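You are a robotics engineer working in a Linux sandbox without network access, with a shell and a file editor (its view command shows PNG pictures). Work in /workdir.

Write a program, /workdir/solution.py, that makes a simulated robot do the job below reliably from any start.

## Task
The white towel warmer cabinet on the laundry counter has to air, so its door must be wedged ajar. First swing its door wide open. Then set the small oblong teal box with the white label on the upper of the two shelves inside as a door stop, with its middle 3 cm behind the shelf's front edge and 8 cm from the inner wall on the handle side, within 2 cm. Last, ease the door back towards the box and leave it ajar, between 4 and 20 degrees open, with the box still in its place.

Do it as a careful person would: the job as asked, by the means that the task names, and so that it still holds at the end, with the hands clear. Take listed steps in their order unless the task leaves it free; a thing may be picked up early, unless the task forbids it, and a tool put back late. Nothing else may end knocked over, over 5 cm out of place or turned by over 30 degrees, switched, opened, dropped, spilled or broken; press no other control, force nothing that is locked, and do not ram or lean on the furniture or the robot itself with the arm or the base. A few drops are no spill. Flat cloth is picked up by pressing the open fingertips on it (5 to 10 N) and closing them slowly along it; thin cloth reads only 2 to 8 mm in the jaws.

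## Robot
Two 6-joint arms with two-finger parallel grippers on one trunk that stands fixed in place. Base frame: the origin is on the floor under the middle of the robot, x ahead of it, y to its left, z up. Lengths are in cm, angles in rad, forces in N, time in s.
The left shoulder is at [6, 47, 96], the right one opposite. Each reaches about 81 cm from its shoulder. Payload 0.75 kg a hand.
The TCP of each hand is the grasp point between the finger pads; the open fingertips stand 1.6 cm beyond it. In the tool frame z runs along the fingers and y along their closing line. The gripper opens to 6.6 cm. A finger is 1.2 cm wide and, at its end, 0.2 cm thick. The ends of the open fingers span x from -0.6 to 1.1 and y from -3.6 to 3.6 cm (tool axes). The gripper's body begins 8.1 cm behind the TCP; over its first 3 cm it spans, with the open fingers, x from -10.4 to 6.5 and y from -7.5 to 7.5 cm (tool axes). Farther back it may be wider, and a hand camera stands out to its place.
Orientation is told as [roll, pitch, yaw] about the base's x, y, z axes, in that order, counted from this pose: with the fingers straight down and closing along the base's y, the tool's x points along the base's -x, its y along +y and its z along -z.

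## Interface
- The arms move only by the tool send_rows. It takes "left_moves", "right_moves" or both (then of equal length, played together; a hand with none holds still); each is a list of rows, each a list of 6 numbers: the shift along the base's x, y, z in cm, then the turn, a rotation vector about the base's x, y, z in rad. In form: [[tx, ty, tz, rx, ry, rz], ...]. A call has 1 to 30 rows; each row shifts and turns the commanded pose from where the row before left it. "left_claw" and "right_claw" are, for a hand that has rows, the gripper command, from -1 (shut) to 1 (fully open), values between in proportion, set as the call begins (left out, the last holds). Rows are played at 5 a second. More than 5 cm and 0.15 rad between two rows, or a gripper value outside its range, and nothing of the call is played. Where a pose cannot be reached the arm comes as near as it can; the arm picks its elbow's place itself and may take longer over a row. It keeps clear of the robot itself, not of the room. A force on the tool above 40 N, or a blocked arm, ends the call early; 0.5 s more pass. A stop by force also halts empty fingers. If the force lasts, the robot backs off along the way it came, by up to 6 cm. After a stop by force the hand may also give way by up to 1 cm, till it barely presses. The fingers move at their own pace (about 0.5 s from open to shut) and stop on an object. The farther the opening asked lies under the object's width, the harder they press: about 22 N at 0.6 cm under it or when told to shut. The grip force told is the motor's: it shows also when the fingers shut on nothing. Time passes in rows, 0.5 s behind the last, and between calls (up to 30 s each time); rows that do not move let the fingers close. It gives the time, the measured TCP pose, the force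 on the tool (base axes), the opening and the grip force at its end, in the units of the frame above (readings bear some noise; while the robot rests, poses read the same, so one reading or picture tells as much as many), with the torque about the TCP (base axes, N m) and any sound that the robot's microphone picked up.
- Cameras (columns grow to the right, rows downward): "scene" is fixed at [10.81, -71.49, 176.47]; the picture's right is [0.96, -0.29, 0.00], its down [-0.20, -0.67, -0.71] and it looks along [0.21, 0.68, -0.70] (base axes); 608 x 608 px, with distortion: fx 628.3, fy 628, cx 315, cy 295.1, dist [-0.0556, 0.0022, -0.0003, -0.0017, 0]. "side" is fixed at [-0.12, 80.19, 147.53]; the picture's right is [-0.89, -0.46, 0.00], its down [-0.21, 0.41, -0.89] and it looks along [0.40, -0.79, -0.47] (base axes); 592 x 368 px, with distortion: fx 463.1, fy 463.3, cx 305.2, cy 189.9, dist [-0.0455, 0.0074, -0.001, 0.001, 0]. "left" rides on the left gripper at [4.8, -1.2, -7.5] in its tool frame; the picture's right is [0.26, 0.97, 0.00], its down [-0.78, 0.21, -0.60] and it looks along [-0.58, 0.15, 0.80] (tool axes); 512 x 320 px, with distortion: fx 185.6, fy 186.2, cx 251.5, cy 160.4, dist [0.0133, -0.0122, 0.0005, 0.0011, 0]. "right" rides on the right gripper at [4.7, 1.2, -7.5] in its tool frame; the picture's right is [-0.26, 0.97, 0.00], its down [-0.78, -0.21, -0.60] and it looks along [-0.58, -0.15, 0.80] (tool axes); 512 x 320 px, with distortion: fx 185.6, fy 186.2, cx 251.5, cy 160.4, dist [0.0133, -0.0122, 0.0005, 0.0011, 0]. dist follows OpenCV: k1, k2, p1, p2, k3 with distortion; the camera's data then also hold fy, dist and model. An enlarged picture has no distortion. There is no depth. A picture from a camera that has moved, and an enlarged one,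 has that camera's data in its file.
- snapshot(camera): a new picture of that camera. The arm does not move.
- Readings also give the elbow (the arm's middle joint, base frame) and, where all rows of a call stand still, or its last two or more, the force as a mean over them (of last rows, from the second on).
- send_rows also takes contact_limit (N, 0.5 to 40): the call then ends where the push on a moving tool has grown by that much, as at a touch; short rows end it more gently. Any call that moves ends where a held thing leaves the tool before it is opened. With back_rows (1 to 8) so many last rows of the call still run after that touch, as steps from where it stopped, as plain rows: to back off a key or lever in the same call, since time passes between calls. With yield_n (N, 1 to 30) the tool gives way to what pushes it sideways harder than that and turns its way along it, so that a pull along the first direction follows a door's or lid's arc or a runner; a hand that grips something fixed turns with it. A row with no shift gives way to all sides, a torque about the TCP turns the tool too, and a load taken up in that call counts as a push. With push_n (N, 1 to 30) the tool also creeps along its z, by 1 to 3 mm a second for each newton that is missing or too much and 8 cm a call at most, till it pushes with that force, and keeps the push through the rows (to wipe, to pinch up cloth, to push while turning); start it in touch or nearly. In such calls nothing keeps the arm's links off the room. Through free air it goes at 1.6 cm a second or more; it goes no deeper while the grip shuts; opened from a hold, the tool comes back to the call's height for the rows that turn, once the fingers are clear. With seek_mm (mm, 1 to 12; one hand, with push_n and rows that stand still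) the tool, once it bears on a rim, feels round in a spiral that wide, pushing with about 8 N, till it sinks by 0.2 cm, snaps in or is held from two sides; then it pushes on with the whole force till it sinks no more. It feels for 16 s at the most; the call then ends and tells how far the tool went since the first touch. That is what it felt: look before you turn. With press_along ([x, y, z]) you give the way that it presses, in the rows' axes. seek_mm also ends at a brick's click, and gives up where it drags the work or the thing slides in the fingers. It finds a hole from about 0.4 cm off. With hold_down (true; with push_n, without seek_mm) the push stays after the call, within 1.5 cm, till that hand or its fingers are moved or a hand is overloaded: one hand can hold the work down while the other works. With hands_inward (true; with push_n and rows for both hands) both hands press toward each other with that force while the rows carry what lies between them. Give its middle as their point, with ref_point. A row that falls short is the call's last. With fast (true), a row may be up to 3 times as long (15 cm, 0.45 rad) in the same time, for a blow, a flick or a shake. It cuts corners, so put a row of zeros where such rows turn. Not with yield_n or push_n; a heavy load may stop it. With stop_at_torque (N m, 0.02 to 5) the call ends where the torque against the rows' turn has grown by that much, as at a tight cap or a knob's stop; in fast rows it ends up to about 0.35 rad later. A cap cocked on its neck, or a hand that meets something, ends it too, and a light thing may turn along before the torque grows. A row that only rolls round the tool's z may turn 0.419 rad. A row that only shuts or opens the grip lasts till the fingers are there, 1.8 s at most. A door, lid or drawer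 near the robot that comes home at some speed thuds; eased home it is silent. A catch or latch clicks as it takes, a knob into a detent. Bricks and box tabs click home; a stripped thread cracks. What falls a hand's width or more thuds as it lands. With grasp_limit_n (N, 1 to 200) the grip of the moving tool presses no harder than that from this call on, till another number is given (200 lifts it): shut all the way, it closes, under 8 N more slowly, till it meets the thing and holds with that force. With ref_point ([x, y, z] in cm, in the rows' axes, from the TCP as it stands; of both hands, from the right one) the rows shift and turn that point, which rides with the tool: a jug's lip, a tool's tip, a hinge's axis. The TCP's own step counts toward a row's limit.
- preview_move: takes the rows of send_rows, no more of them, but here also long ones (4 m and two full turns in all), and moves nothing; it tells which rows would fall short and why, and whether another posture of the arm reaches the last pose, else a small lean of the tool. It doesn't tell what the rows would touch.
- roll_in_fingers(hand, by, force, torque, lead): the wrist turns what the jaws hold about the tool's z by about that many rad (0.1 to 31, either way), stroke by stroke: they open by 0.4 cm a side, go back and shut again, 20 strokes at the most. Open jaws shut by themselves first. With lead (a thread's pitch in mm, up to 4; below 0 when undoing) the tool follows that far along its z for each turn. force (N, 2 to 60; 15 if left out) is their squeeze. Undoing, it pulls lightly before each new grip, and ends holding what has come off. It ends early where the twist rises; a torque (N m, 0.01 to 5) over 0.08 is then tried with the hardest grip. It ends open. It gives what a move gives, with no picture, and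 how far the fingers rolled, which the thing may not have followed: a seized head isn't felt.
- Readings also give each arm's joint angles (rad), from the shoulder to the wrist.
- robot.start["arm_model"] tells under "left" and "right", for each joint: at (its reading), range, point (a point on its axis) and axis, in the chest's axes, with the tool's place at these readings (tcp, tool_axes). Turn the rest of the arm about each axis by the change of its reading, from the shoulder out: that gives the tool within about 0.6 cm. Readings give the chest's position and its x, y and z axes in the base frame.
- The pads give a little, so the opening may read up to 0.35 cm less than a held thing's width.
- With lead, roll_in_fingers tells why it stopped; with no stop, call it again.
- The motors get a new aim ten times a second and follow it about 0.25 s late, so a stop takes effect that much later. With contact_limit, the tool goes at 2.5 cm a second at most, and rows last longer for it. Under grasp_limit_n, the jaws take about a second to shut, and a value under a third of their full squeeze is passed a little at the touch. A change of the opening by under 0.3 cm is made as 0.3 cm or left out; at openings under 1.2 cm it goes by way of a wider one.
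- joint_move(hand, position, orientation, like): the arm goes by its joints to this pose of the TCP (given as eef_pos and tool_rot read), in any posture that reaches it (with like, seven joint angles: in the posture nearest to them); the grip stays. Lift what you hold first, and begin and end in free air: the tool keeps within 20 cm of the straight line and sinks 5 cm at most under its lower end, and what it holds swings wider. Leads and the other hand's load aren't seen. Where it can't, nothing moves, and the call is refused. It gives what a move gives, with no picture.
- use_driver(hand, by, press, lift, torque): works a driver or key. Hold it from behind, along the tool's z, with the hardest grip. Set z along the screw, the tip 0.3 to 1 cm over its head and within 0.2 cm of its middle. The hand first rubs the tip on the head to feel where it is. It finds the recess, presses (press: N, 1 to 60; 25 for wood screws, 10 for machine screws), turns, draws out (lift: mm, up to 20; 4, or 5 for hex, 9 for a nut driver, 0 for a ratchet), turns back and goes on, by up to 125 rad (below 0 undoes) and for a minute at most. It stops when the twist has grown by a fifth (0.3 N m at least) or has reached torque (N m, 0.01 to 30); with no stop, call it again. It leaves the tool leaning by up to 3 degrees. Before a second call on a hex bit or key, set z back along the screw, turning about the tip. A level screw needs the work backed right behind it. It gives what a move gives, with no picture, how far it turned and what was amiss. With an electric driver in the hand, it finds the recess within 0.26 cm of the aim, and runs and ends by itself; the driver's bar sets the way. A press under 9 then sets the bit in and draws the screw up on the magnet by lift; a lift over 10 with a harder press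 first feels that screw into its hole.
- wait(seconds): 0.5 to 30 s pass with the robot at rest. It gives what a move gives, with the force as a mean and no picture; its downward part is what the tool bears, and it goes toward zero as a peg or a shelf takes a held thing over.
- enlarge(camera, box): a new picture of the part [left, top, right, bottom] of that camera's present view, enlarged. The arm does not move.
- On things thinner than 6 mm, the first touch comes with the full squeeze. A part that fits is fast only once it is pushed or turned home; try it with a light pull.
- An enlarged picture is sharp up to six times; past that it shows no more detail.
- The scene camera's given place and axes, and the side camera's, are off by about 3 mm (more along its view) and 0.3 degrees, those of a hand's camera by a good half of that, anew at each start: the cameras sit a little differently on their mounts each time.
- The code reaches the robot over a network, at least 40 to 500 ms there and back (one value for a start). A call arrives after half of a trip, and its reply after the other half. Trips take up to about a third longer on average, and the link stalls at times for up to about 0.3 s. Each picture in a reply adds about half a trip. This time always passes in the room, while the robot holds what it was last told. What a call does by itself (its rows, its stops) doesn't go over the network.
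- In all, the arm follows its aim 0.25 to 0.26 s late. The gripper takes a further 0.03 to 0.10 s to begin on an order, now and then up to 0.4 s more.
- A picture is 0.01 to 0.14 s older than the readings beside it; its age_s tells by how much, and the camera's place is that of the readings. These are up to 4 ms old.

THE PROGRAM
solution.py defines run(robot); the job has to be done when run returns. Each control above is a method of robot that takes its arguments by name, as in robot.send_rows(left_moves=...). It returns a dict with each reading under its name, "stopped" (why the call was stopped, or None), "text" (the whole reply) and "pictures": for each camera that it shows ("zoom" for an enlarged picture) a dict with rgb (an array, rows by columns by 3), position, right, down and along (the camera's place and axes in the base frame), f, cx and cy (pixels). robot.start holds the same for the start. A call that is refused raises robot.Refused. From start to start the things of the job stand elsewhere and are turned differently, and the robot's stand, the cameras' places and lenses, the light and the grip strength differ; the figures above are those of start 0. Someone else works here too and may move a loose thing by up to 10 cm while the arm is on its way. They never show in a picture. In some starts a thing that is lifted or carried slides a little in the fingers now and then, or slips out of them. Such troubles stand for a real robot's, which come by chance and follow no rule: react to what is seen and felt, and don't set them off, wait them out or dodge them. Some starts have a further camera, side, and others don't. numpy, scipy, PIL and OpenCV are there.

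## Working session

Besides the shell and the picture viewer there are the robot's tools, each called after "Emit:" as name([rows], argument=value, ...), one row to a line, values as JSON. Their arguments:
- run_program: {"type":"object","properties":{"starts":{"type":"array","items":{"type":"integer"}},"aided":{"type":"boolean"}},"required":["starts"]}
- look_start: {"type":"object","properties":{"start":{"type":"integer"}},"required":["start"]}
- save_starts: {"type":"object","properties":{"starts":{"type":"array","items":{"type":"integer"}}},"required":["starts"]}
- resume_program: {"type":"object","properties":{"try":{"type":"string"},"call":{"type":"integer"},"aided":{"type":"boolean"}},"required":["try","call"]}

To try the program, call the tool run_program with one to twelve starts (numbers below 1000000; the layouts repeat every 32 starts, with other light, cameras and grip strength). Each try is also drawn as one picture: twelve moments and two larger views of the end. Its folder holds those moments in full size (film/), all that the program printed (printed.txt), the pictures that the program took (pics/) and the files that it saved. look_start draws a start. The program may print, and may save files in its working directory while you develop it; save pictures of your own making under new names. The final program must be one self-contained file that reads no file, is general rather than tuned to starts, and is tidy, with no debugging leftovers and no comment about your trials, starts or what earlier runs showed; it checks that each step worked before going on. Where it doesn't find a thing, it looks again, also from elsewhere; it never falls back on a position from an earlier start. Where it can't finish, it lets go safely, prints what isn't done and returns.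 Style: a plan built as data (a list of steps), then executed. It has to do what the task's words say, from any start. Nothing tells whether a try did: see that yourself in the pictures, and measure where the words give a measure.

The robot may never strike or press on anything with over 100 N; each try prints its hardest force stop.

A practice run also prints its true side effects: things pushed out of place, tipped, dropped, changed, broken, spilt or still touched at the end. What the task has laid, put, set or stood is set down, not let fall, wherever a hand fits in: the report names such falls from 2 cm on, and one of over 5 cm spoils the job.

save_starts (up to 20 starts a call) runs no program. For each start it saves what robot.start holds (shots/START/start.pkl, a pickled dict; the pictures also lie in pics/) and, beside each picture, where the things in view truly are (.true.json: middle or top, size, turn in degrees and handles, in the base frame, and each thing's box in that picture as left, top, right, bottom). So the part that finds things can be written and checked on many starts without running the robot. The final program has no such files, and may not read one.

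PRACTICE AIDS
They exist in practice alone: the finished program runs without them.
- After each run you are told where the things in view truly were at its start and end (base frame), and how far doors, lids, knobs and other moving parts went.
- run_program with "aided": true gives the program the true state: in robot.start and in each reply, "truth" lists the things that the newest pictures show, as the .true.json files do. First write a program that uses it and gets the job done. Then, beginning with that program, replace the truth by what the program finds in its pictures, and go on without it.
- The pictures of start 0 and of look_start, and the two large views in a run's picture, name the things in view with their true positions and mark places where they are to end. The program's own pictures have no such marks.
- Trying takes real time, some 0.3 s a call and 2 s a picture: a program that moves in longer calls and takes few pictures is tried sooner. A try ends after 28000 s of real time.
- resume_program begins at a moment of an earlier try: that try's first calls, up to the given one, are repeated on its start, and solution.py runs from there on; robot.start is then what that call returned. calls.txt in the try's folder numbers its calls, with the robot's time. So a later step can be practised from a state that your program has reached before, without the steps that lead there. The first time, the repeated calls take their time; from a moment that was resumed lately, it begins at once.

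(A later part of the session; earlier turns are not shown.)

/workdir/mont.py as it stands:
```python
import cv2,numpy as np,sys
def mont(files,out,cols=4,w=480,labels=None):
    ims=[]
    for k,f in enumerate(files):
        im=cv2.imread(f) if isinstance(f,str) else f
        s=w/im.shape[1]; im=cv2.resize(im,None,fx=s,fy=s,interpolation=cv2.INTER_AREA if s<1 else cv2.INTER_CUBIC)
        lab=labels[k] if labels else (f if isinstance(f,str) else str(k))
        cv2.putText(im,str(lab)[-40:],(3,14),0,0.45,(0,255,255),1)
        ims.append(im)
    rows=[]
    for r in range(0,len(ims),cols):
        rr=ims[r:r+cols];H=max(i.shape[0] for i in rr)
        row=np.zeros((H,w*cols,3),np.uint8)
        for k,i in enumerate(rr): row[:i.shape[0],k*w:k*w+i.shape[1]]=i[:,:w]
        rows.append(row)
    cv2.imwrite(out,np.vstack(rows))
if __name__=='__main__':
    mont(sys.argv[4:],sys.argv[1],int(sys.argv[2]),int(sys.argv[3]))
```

View /workdir/v/m1.png

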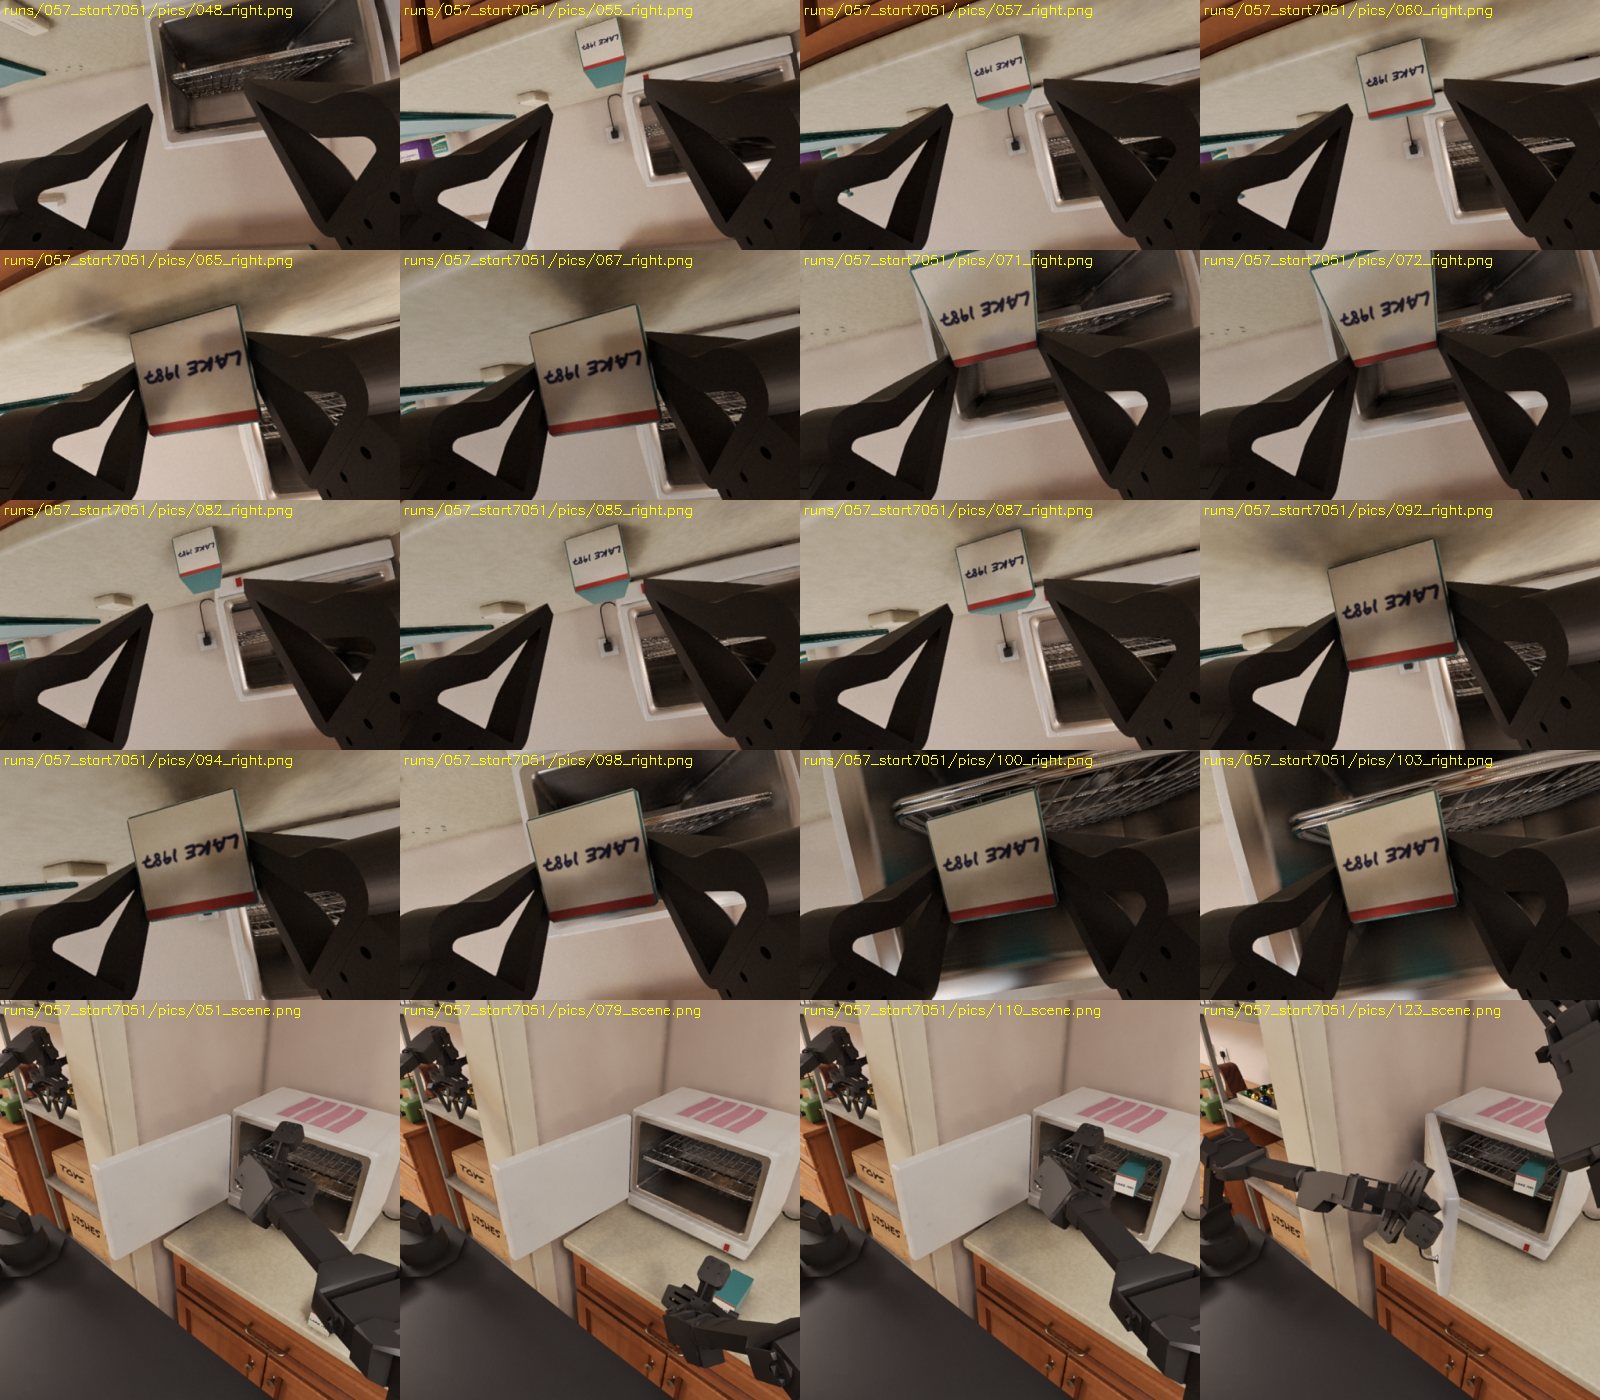

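Emit:
run_program(starts=[7055,7056,7057,7058,7059,7060,7061,7062,7063,7064,7065,7066])

```text
start 7055: the program ran to its end; ended at 213 s after 99 calls; force stops 0; side effects: none; picture: runs/065_start7055/film.png
truly, at the start (base frame, cm): towel warmer door middle [61.3, -1.1, 100.9], turned to 0.0 degrees (shut 0.0, open 110.0); slide box middle [44.4, -27.8, 83.7], turned -90.0 degrees
truly, at the end (base frame, cm): towel warmer door middle [57.7, -1.1, 100.9], turned to 9.9 degrees (shut 0.0, open 110.0); slide box middle [66.9, -11.3, 103.5], turned -85.0 degrees; top towel warmer shelf top [75.8, -1.0, 100.8], turned -90.0 degrees; wrapped soap middle [60.0, -45.3, 82.4], turned 180.0 degrees; towel warmer switch middle [61.3, -16.0, 84.4], turned to -7.0 degrees (shut -7.0, open 7.0); dish cloth middle [77.1, -1.3, 115.1], its own corners [[67.7, 8.6, 115.1], [67.1, -10.1, 115.1], [85.9, -10.8, 115.2], [86.5, 7.9, 115.2]], 100% lying open
truly, parts that move: towel warmer door turns from 0 (shut) to 110 (open) degrees: 0 at the start, 0 to 96.1 on the way, 9.9 at the end; towel warmer switch turns from -7 (shut) to 7 (open) degrees: -7 at the start, -7 to -7 on the way, -7 at the end; cleaning top drawer slides from 0 (shut) to 360 (open) mm: 0 at the start, 0 to 0 on the way, 0 at the end
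done: find the cabinet
done: pull the door open by its handle
done: swing the door wide open
done: look into the open cabinet
done: find the box
done: pick up the box
done: set the box on the upper shelf
done: have the door wide open
done: check the box's place
done: ease the door back until it is ajar
done: check the door and the box through the gap
done: clear the hands

start 7056: the program ran to its end; ended at 226 s after 100 calls; force stops 0; side effects: none; picture: runs/065_start7056/film.png
truly, at the start (base frame, cm): towel warmer door middle [61.3, -1.1, 100.9], turned to 0.0 degrees (shut 0.0, open 110.0); slide box middle [44.0, -27.3, 83.7], turned -90.0 degrees
truly, at the end (base frame, cm): towel warmer door middle [57.2, -1.0, 100.9], turned to 11.3 degrees (shut 0.0, open 110.0); slide box middle [66.6, -11.0, 103.5], turned -85.0 degrees; wrapped soap middle [60.0, -48.8, 82.4], turned 180.0 degrees; towel warmer switch middle [61.3, -16.0, 84.4], turned to -7.0 degrees (shut -7.0, open 7.0)
truly, parts that move: towel warmer door turns from 0 (shut) to 110 (open) degrees: 0 at the start, 0 to 96.4 on the way, 11.3 at the end; towel warmer switch turns from -7 (shut) to 7 (open) degrees: -7 at the start, -7 to -7 on the way, -7 at the end; cleaning top drawer slides from 0 (shut) to 360 (open) mm: 0 at the start, 0 to 0 on the way, 0 at the end
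done: find the cabinet
done: pull the door open by its handle
done: swing the door wide open
done: look into the open cabinet
done: find the box
done: pick up the box
done: set the box on the upper shelf
done: have the door wide open
done: check the box's place
done: ease the door back until it is ajar
done: check the door and the box through the gap
done: clear the hands

start 7057: the program ran to its end; ended at 214 s after 101 calls; force stops 0; side effects: none; picture: runs/065_start7057/film.png
truly, at the start (base frame, cm): towel warmer door middle [66.3, -6.1, 100.9], turned to 0.0 degrees (shut 0.0, open 110.0); slide box middle [48.1, -31.7, 83.7], turned -90.0 degrees
truly, at the end (base frame, cm): towel warmer door middle [62.0, -6.0, 100.9], turned to 11.7 degrees (shut 0.0, open 110.0); slide box middle [71.9, -16.4, 103.5], turned -86.0 degrees; wrapped soap middle [65.0, -50.0, 82.4], turned 180.0 degrees; towel warmer switch middle [66.3, -21.0, 84.4], turned to -7.0 degrees (shut -7.0, open 7.0)
truly, parts that move: towel warmer door turns from 0 (shut) to 110 (open) degrees: 0 at the start, 0 to 97.3 on the way, 11.7 at the end; towel warmer switch turns from -7 (shut) to 7 (open) degrees: -7 at the start, -7 to -7 on the way, -7 at the end; cleaning top drawer slides from 0 (shut) to 360 (open) mm: 0 at the start, 0 to 0 on the way, 0 at the end
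done: find the cabinet
done: pull the door open by its handle
done: swing the door wide open
done: look into the open cabinet
done: find the box
done: pick up the box
done: set the box on the upper shelf
done: have the door wide open
done: check the box's place
done: ease the door back until it is ajar
done: check the door and the box through the gap
done: clear the hands

start 7058: the program ran to its end; ended at 219 s after 99 calls; force stops 0; side effects: none; picture: runs/065_start7058/film.png
truly, at the start (base frame, cm): towel warmer door middle [61.3, -1.1, 100.9], turned to 0.0 degrees (shut 0.0, open 110.0); slide box middle [44.4, -28.4, 83.7], turned -90.0 degrees
truly, at the end (base frame, cm): towel warmer door middle [57.3, -1.0, 100.9], turned to 11.0 degrees (shut 0.0, open 110.0); slide box middle [66.8, -11.1, 103.5], turned -86.0 degrees; wrapped soap middle [61.4, -47.0, 82.4], turned 180.0 degrees; towel warmer switch middle [61.3, -16.0, 84.4], turned to -7.0 degrees (shut -7.0, open 7.0)
truly, parts that move: towel warmer door turns from 0 (shut) to 110 (open) degrees: 0 at the start, 0 to 96.6 on the way, 11 at the end; towel warmer switch turns from -7 (shut) to 7 (open) degrees: -7 at the start, -7 to -7 on the way, -7 at the end; cleaning top drawer slides from 0 (shut) to 360 (open) mm: 0 at the start, 0 to 0 on the way, 0 at the end
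done: find the cabinet
done: pull the door open by its handle
done: swing the door wide open
done: look into the open cabinet
done: find the box
done: pick up the box
done: set the box on the upper shelf
done: have the door wide open
done: check the box's place
done: ease the door back until it is ajar
done: check the door and the box through the gap
done: clear the hands

start 7059: the program ran to its end; ended at 268 s after 100 calls; force stops 0; side effects: none; picture: runs/065_start7059/film.png
truly, at the start (base frame, cm): towel warmer door middle [61.3, -1.1, 100.9], turned to 0.0 degrees (shut 0.0, open 110.0); slide box middle [44.2, -27.8, 83.7], turned -90.0 degrees
truly, at the end (base frame, cm): towel warmer door middle [57.3, -1.0, 100.9], turned to 11.1 degrees (shut 0.0, open 110.0); slide box middle [66.8, -11.2, 103.5], turned -87.0 degrees; wrapped soap middle [61.8, -47.0, 82.4], turned 180.0 degrees; towel warmer switch middle [61.3, -16.0, 84.4], turned to -7.0 degrees (shut -7.0, open 7.0)
truly, parts that move: towel warmer door turns from 0 (shut) to 110 (open) degrees: 0 at the start, 0 to 96.2 on the way, 11.1 at the end; towel warmer switch turns from -7 (shut) to 7 (open) degrees: -7 at the start, -7 to -7 on the way, -7 at the end; cleaning top drawer slides from 0 (shut) to 360 (open) mm: 0 at the start, 0 to 0 on the way, 0 at the end
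done: find the cabinet
done: pull the door open by its handle
done: swing the door wide open
done: look into the open cabinet
done: find the box
done: pick up the box
done: set the box on the upper shelf
done: have the door wide open
done: check the box's place
done: ease the door back until it is ajar
done: check the door and the box through the gap
done: clear the hands

start 7060: the program ran to its end; ended at 269 s after 101 calls; force stops 0; side effects: none; picture: runs/065_start7060/film.png
truly, at the start (base frame, cm): towel warmer door middle [61.3, -1.1, 100.9], turned to 0.0 degrees (shut 0.0, open 110.0); slide box middle [44.8, -26.6, 83.7], turned -90.0 degrees
truly, at the end (base frame, cm): towel warmer door middle [57.2, -1.0, 100.9], turned to 11.3 degrees (shut 0.0, open 110.0); slide box middle [66.7, -11.1, 103.5], turned -90.0 degrees; wrapped soap middle [61.9, -47.0, 82.4], turned 180.0 degrees; towel warmer switch middle [61.3, -16.0, 84.4], turned to -7.0 degrees (shut -7.0, open 7.0)
truly, parts that move: towel warmer door turns from 0 (shut) to 110 (open) degrees: 0 at the start, 0 to 96 on the way, 11.3 at the end; towel warmer switch turns from -7 (shut) to 7 (open) degrees: -7 at the start, -7 to -7 on the way, -7 at the end; cleaning top drawer slides from 0 (shut) to 360 (open) mm: 0 at the start, 0 to 0 on the way, 0 at the end
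done: find the cabinet
done: pull the door open by its handle
done: swing the door wide open
done: look into the open cabinet
done: find the box
done: pick up the box
done: set the box on the upper shelf
done: have the door wide open
done: check the box's place
done: ease the door back until it is ajar
done: check the door and the box through the gap
done: clear the hands

start 7061: the program ran to its end; ended at 493 s after 204 calls; force stops 0; side effects: none; picture: runs/065_start7061/film.png
truly, at the start (base frame, cm): towel warmer door middle [66.3, -6.1, 100.9], turned to 0.0 degrees (shut 0.0, open 110.0); slide box middle [49.4, -31.5, 83.7], turned -90.0 degrees
truly, at the end (base frame, cm): towel warmer door middle [62.4, -6.0, 100.9], turned to 10.7 degrees (shut 0.0, open 110.0); slide box middle [71.9, -16.0, 103.5], turned -89.0 degrees
truly, parts that move: towel warmer door turns from 0 (shut) to 110 (open) degrees: 0 at the start, 0 to 96.6 on the way, 10.7 at the end; towel warmer switch turns from -7 (shut) to 7 (open) degrees: -7 at the start, -7 to -7 on the way, -7 at the end; cleaning top drawer slides from 0 (shut) to 360 (open) mm: 0 at the start, 0 to 0 on the way, 0 at the end
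done: find the cabinet
done: pull the door open by its handle
done: swing the door wide open
done: look into the open cabinet
done: find the box
done: pick up the box
did not work: set the box on the upper shelf
done: find the box
done: pick up the box
did not work: set the box on the upper shelf
done: find the box
did not work: pick up the box
done: find the box
done: pick up the box
did not work: set the box on the upper shelf
done: find the box
did not work: pick up the box
done: find the box
done: pick up the box
done: set the box on the upper shelf
done: have the door wide open
done: check the box's place
done: ease the door back until it is ajar
done: check the door and the box through the gap
done: clear the hands

start 7062: the program ran to its end; ended at 210 s after 95 calls; force stops 0; side effects: none; picture: runs/065_start7062/film.png
truly, at the start (base frame, cm): towel warmer door middle [61.3, 23.9, 100.9], turned to 0.0 degrees (shut 0.0, open 110.0); slide box middle [45.7, -2.8, 83.7], turned -90.0 degrees
truly, at the end (base frame, cm): towel warmer door middle [57.8, 24.0, 100.9], turned to 9.6 degrees (shut 0.0, open 110.0); slide box middle [66.9, 13.8, 103.5], turned -89.0 degrees; top towel warmer shelf top [75.8, 24.0, 100.8], turned -90.0 degrees; dish cloth middle [77.1, 23.8, 115.1], its own corners [[67.7, 33.7, 115.1], [67.1, 14.9, 115.1], [86.0, 14.3, 115.2], [86.5, 33.0, 115.2]], 100% lying open
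truly, parts that move: towel warmer door turns from 0 (shut) to 110 (open) degrees: 0 at the start, 0 to 94.5 on the way, 9.6 at the end; towel warmer switch turns from -7 (shut) to 7 (open) degrees: -7 at the start, -7 to -7 on the way, -7 at the end; cleaning top drawer slides from 0 (shut) to 360 (open) mm: 0 at the start, 0 to 0 on the way, 0 at the end
done: find the cabinet
done: pull the door open by its handle
done: swing the door wide open
done: look into the open cabinet
done: find the box
done: pick up the box
done: set the box on the upper shelf
done: have the door wide open
done: check the box's place
done: ease the door back until it is ajar
done: check the door and the box through the gap
done: clear the hands

start 7063: the program ran to its end; ended at 219 s after 97 calls; force stops 0; side effects: none; picture: runs/065_start7063/film.png
truly, at the start (base frame, cm): towel warmer door middle [61.3, -1.1, 100.9], turned to 0.0 degrees (shut 0.0, open 110.0); slide box middle [44.1, -28.7, 83.7], turned -90.0 degrees
truly, at the end (base frame, cm): towel warmer door middle [57.4, -1.0, 100.9], turned to 10.7 degrees (shut 0.0, open 110.0); slide box middle [66.8, -11.2, 103.5], turned -90.0 degrees; wrapped soap middle [60.0, -45.4, 82.4], turned 180.0 degrees; towel warmer switch middle [61.3, -16.0, 84.4], turned to -7.0 degrees (shut -7.0, open 7.0)
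truly, parts that move: towel warmer door turns from 0 (shut) to 110 (open) degrees: 0 at the start, 0 to 95.7 on the way, 10.7 at the end; towel warmer switch turns from -7 (shut) to 7 (open) degrees: -7 at the start, -7 to -7 on the way, -7 at the end; cleaning top drawer slides from 0 (shut) to 360 (open) mm: 0 at the start, 0 to 0 on the way, 0 at the end
done: find the cabinet
done: pull the door open by its handle
done: swing the door wide open
done: look into the open cabinet
done: find the box
done: pick up the box
done: set the box on the upper shelf
done: have the door wide open
done: check the box's place
done: ease the door back until it is ajar
done: check the door and the box through the gap
done: clear the hands

start 7064: the program ran to its end; ended at 243 s after 110 calls; force stops 0; side effects: none; picture: runs/065_start7064/film.png
truly, at the start (base frame, cm): towel warmer door middle [61.3, -1.1, 100.9], turned to 0.0 degrees (shut 0.0, open 110.0); slide box middle [46.2, -27.0, 83.7], turned -90.0 degrees
truly, at the end (base frame, cm): towel warmer door middle [57.3, -1.0, 100.9], turned to 11.1 degrees (shut 0.0, open 110.0); slide box middle [67.0, -11.3, 103.5], turned -89.0 degrees; wrapped soap middle [58.6, -47.0, 82.4], turned 180.0 degrees; towel warmer switch middle [61.3, -16.0, 84.4], turned to -7.0 degrees (shut -7.0, open 7.0)
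truly, parts that move: towel warmer door turns from 0 (shut) to 110 (open) degrees: 0 at the start, 0 to 96.5 on the way, 11.1 at the end; towel warmer switch turns from -7 (shut) to 7 (open) degrees: -7 at the start, -7 to -7 on the way, -7 at the end; cleaning top drawer slides from 0 (shut) to 360 (open) mm: 0 at the start, 0 to 0 on the way, 0 at the end
done: find the cabinet
done: pull the door open by its handle
done: swing the door wide open
done: look into the open cabinet
done: find the box
did not work: pick up the box
done: find the box
done: pick up the box
done: set the box on the upper shelf
done: have the door wide open
done: check the box's place
done: ease the door back until it is ajar
done: check the door and the box through the gap
done: clear the hands

start 7065: the program ran to its end; ended at 220 s after 100 calls; force stops 0; side effects: none; picture: runs/065_start7065/film.png
truly, at the start (base frame, cm): towel warmer door middle [61.3, -1.1, 100.9], turned to 0.0 degrees (shut 0.0, open 110.0); slide box middle [45.0, -28.3, 83.7], turned -90.0 degrees
truly, at the end (base frame, cm): towel warmer door middle [57.3, -1.0, 100.9], turned to 11.1 degrees (shut 0.0, open 110.0); slide box middle [67.2, -11.5, 103.5], turned -85.0 degrees; wrapped soap middle [60.0, -48.3, 82.4], turned 180.0 degrees; towel warmer switch middle [61.3, -16.0, 84.4], turned to -7.0 degrees (shut -7.0, open 7.0)
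truly, parts that move: towel warmer door turns from 0 (shut) to 110 (open) degrees: 0 at the start, 0 to 96.2 on the way, 11.1 at the end; towel warmer switch turns from -7 (shut) to 7 (open) degrees: -7 at the start, -7 to -7 on the way, -7 at the end; cleaning top drawer slides from 0 (shut) to 360 (open) mm: 0 at the start, 0 to 0 on the way, 0 at the end
done: find the cabinet
done: pull the door open by its handle
done: swing the door wide open
done: look into the open cabinet
done: find the box
done: pick up the box
done: set the box on the upper shelf
done: have the door wide open
done: check the box's place
done: ease the door back until it is ajar
done: check the door and the box through the gap
done: clear the hands

start 7066: the program ran to its end; ended at 237 s after 101 calls; force stops 0; side effects: none; picture: runs/065_start7066/film.png
truly, at the start (base frame, cm): towel warmer door middle [61.3, -1.1, 100.9], turned to 0.0 degrees (shut 0.0, open 110.0); slide box middle [43.2, -25.0, 83.7], turned -90.0 degrees
truly, at the end (base frame, cm): towel warmer door middle [57.2, -1.0, 100.9], turned to 11.3 degrees (shut 0.0, open 110.0); slide box middle [66.8, -11.1, 103.5], turned -90.0 degrees; wrapped soap middle [58.7, -47.0, 82.4], turned -180.0 degrees; towel warmer switch middle [61.4, -16.0, 84.4], turned to -7.0 degrees (shut -7.0, open 7.0)
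truly, parts that move: towel warmer door turns from 0 (shut) to 110 (open) degrees: 0 at the start, 0 to 96.4 on the way, 11.3 at the end; towel warmer switch turns from -7 (shut) to 7 (open) degrees: -7 at the start, -7 to -7 on the way, -7 at the end; cleaning top drawer slides from 0 (shut) to 360 (open) mm: 0 at the start, 0 to 0 on the way, 0 at the end
done: find the cabinet
done: pull the door open by its handle
done: swing the door wide open
done: look into the open cabinet
done: find the box
done: pick up the box
done: set the box on the upper shelf
done: have the door wide open
done: check the box's place
done: ease the door back until it is ajar
done: check the door and the box through the gap
done: clear the hands
```

```bash
cd /workdir && P=runs/065_start7061/pics && ls $P/*.png | sed 's/.*\///;s/.png//' | tr '\n' ' ' && python mont.py v/m1.png 8 250 $(ls $P/*_right.png $P/*_left.png | sort | sed -n 8,70p)
```

```text
000_left 000_right 000_scene 000_side 001_scene 002_side 003_left 004_right 007_right 009_right 012_right 024_scene 025_side 036_scene 037_side 041_scene 042_side 048_right 049_scene 050_side 051_scene 052_side 055_right 057_right 060_right 065_right 067_right 070_scene 071_side 075_right 077_right 080_right 085_right 087_right 088_right 096_right 098_right 104_scene 105_side 110_right 112_scene 113_side 116_right 118_right 120_right 125_right 127_right 128_right 133_right 135_right 139_scene 140_side 143_right 146_right 148_right 152_right 154_right 157_right 159_right 167_scene 168_side 170_right 172_right 174_right 176_right 181_right 183_right 189_right 191_right 194_right 201_right 202_scene 203_side 211_scene 212_side 214_scene 215_side 224_scene 225_side 228_scene 229_side 233_right 234_scene 235_side 237_scene 238_side 
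```

View /workdir/v/m1.png

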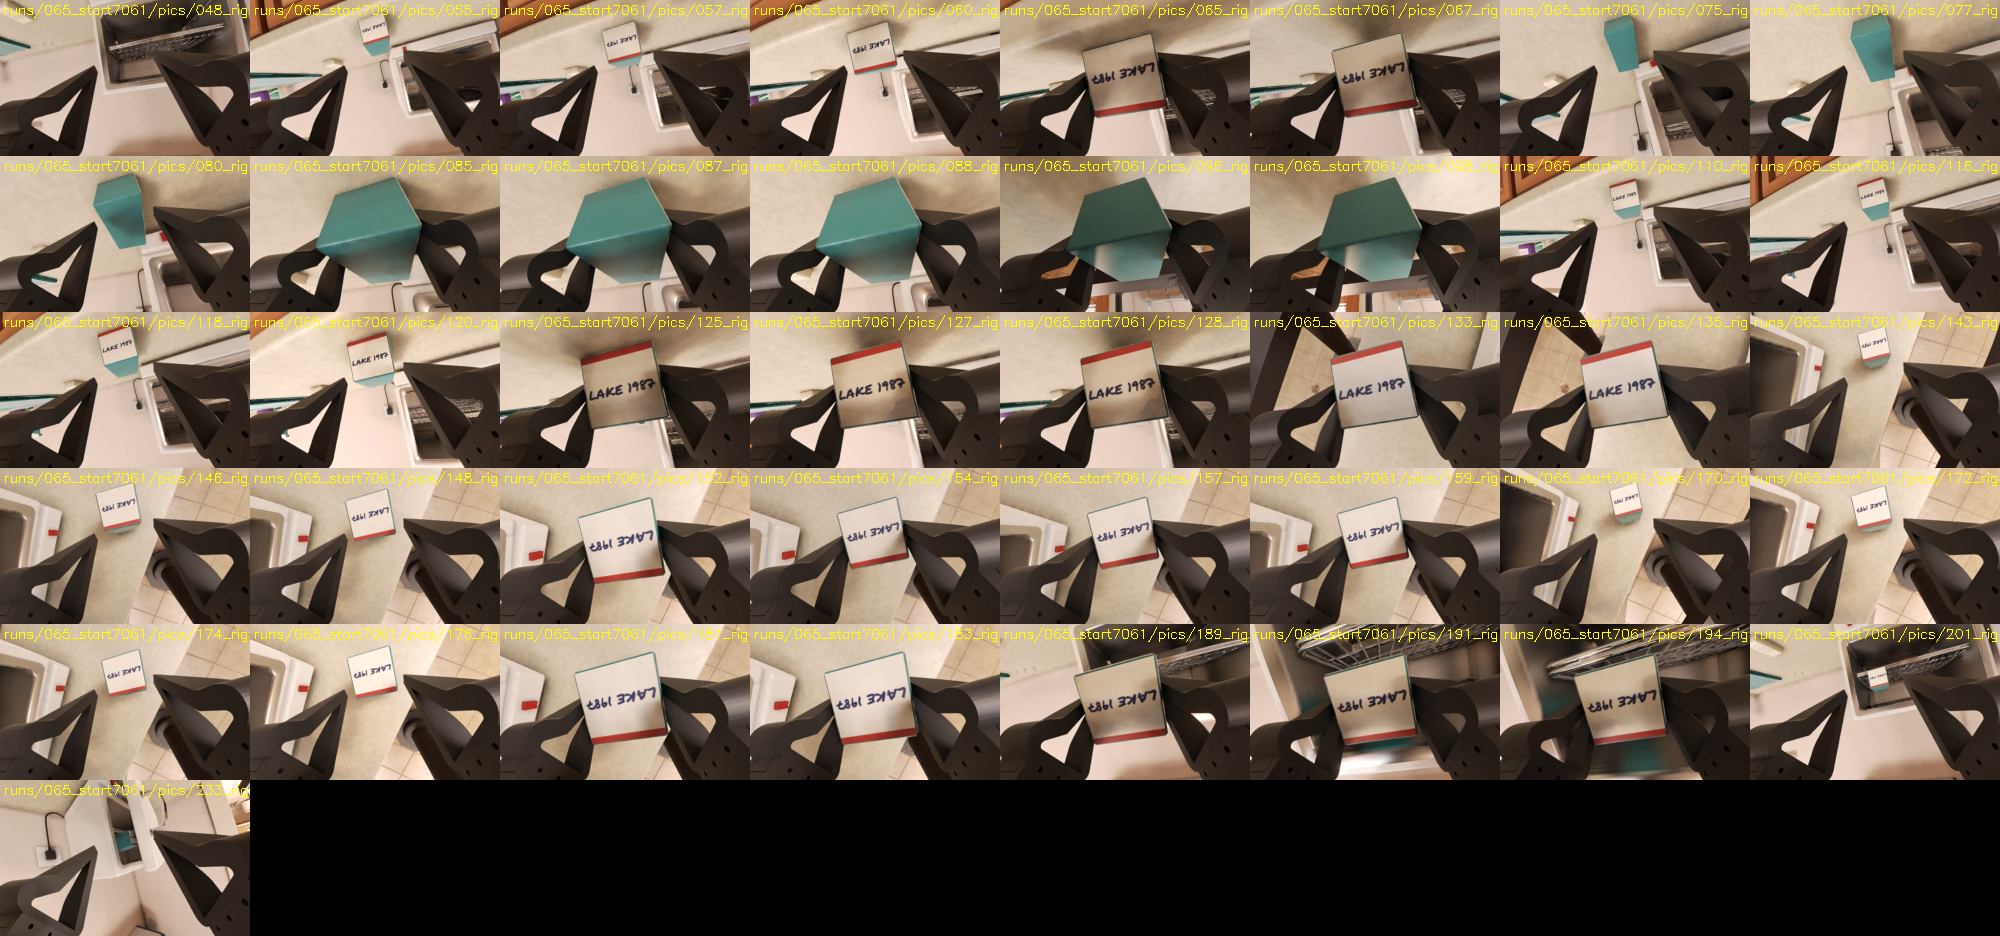

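```bash
cd /workdir && P=runs/065_start7064/pics && Q=runs/065_start7061/pics && ls $P/*.png | sed 's/.*\///;s/.png//' | tr '\n' ' ' | cut -c1-700 && python mont.py v/m1.png 5 380 $Q/051_scene.png $Q/070_scene.png $Q/202_scene.png $Q/237_scene.png $(ls $P/*_scene.png | sed -n '7,8p') $(ls $P/*_right.png | sed -n '7,10p')
```

```text
000_left 000_right 000_scene 000_side 001_scene 002_side 003_left 004_right 007_right 009_right 012_right 024_scene 025_side 034_scene 035_side 038_scene 039_side 044_right 045_scene 046_side 047_scene 048_side 051_right 053_right 056_right 058_scene 059_side 061_right 064_right 066_right 071_right 073_right 077_right 079_right 083_right 092_right 093_scene 094_side 106_scene 107_side 109_scene 110_side 117_scene 118_side 121_scene 122_side 125_right 126_scene 127_side 129_scene 130_side 
```

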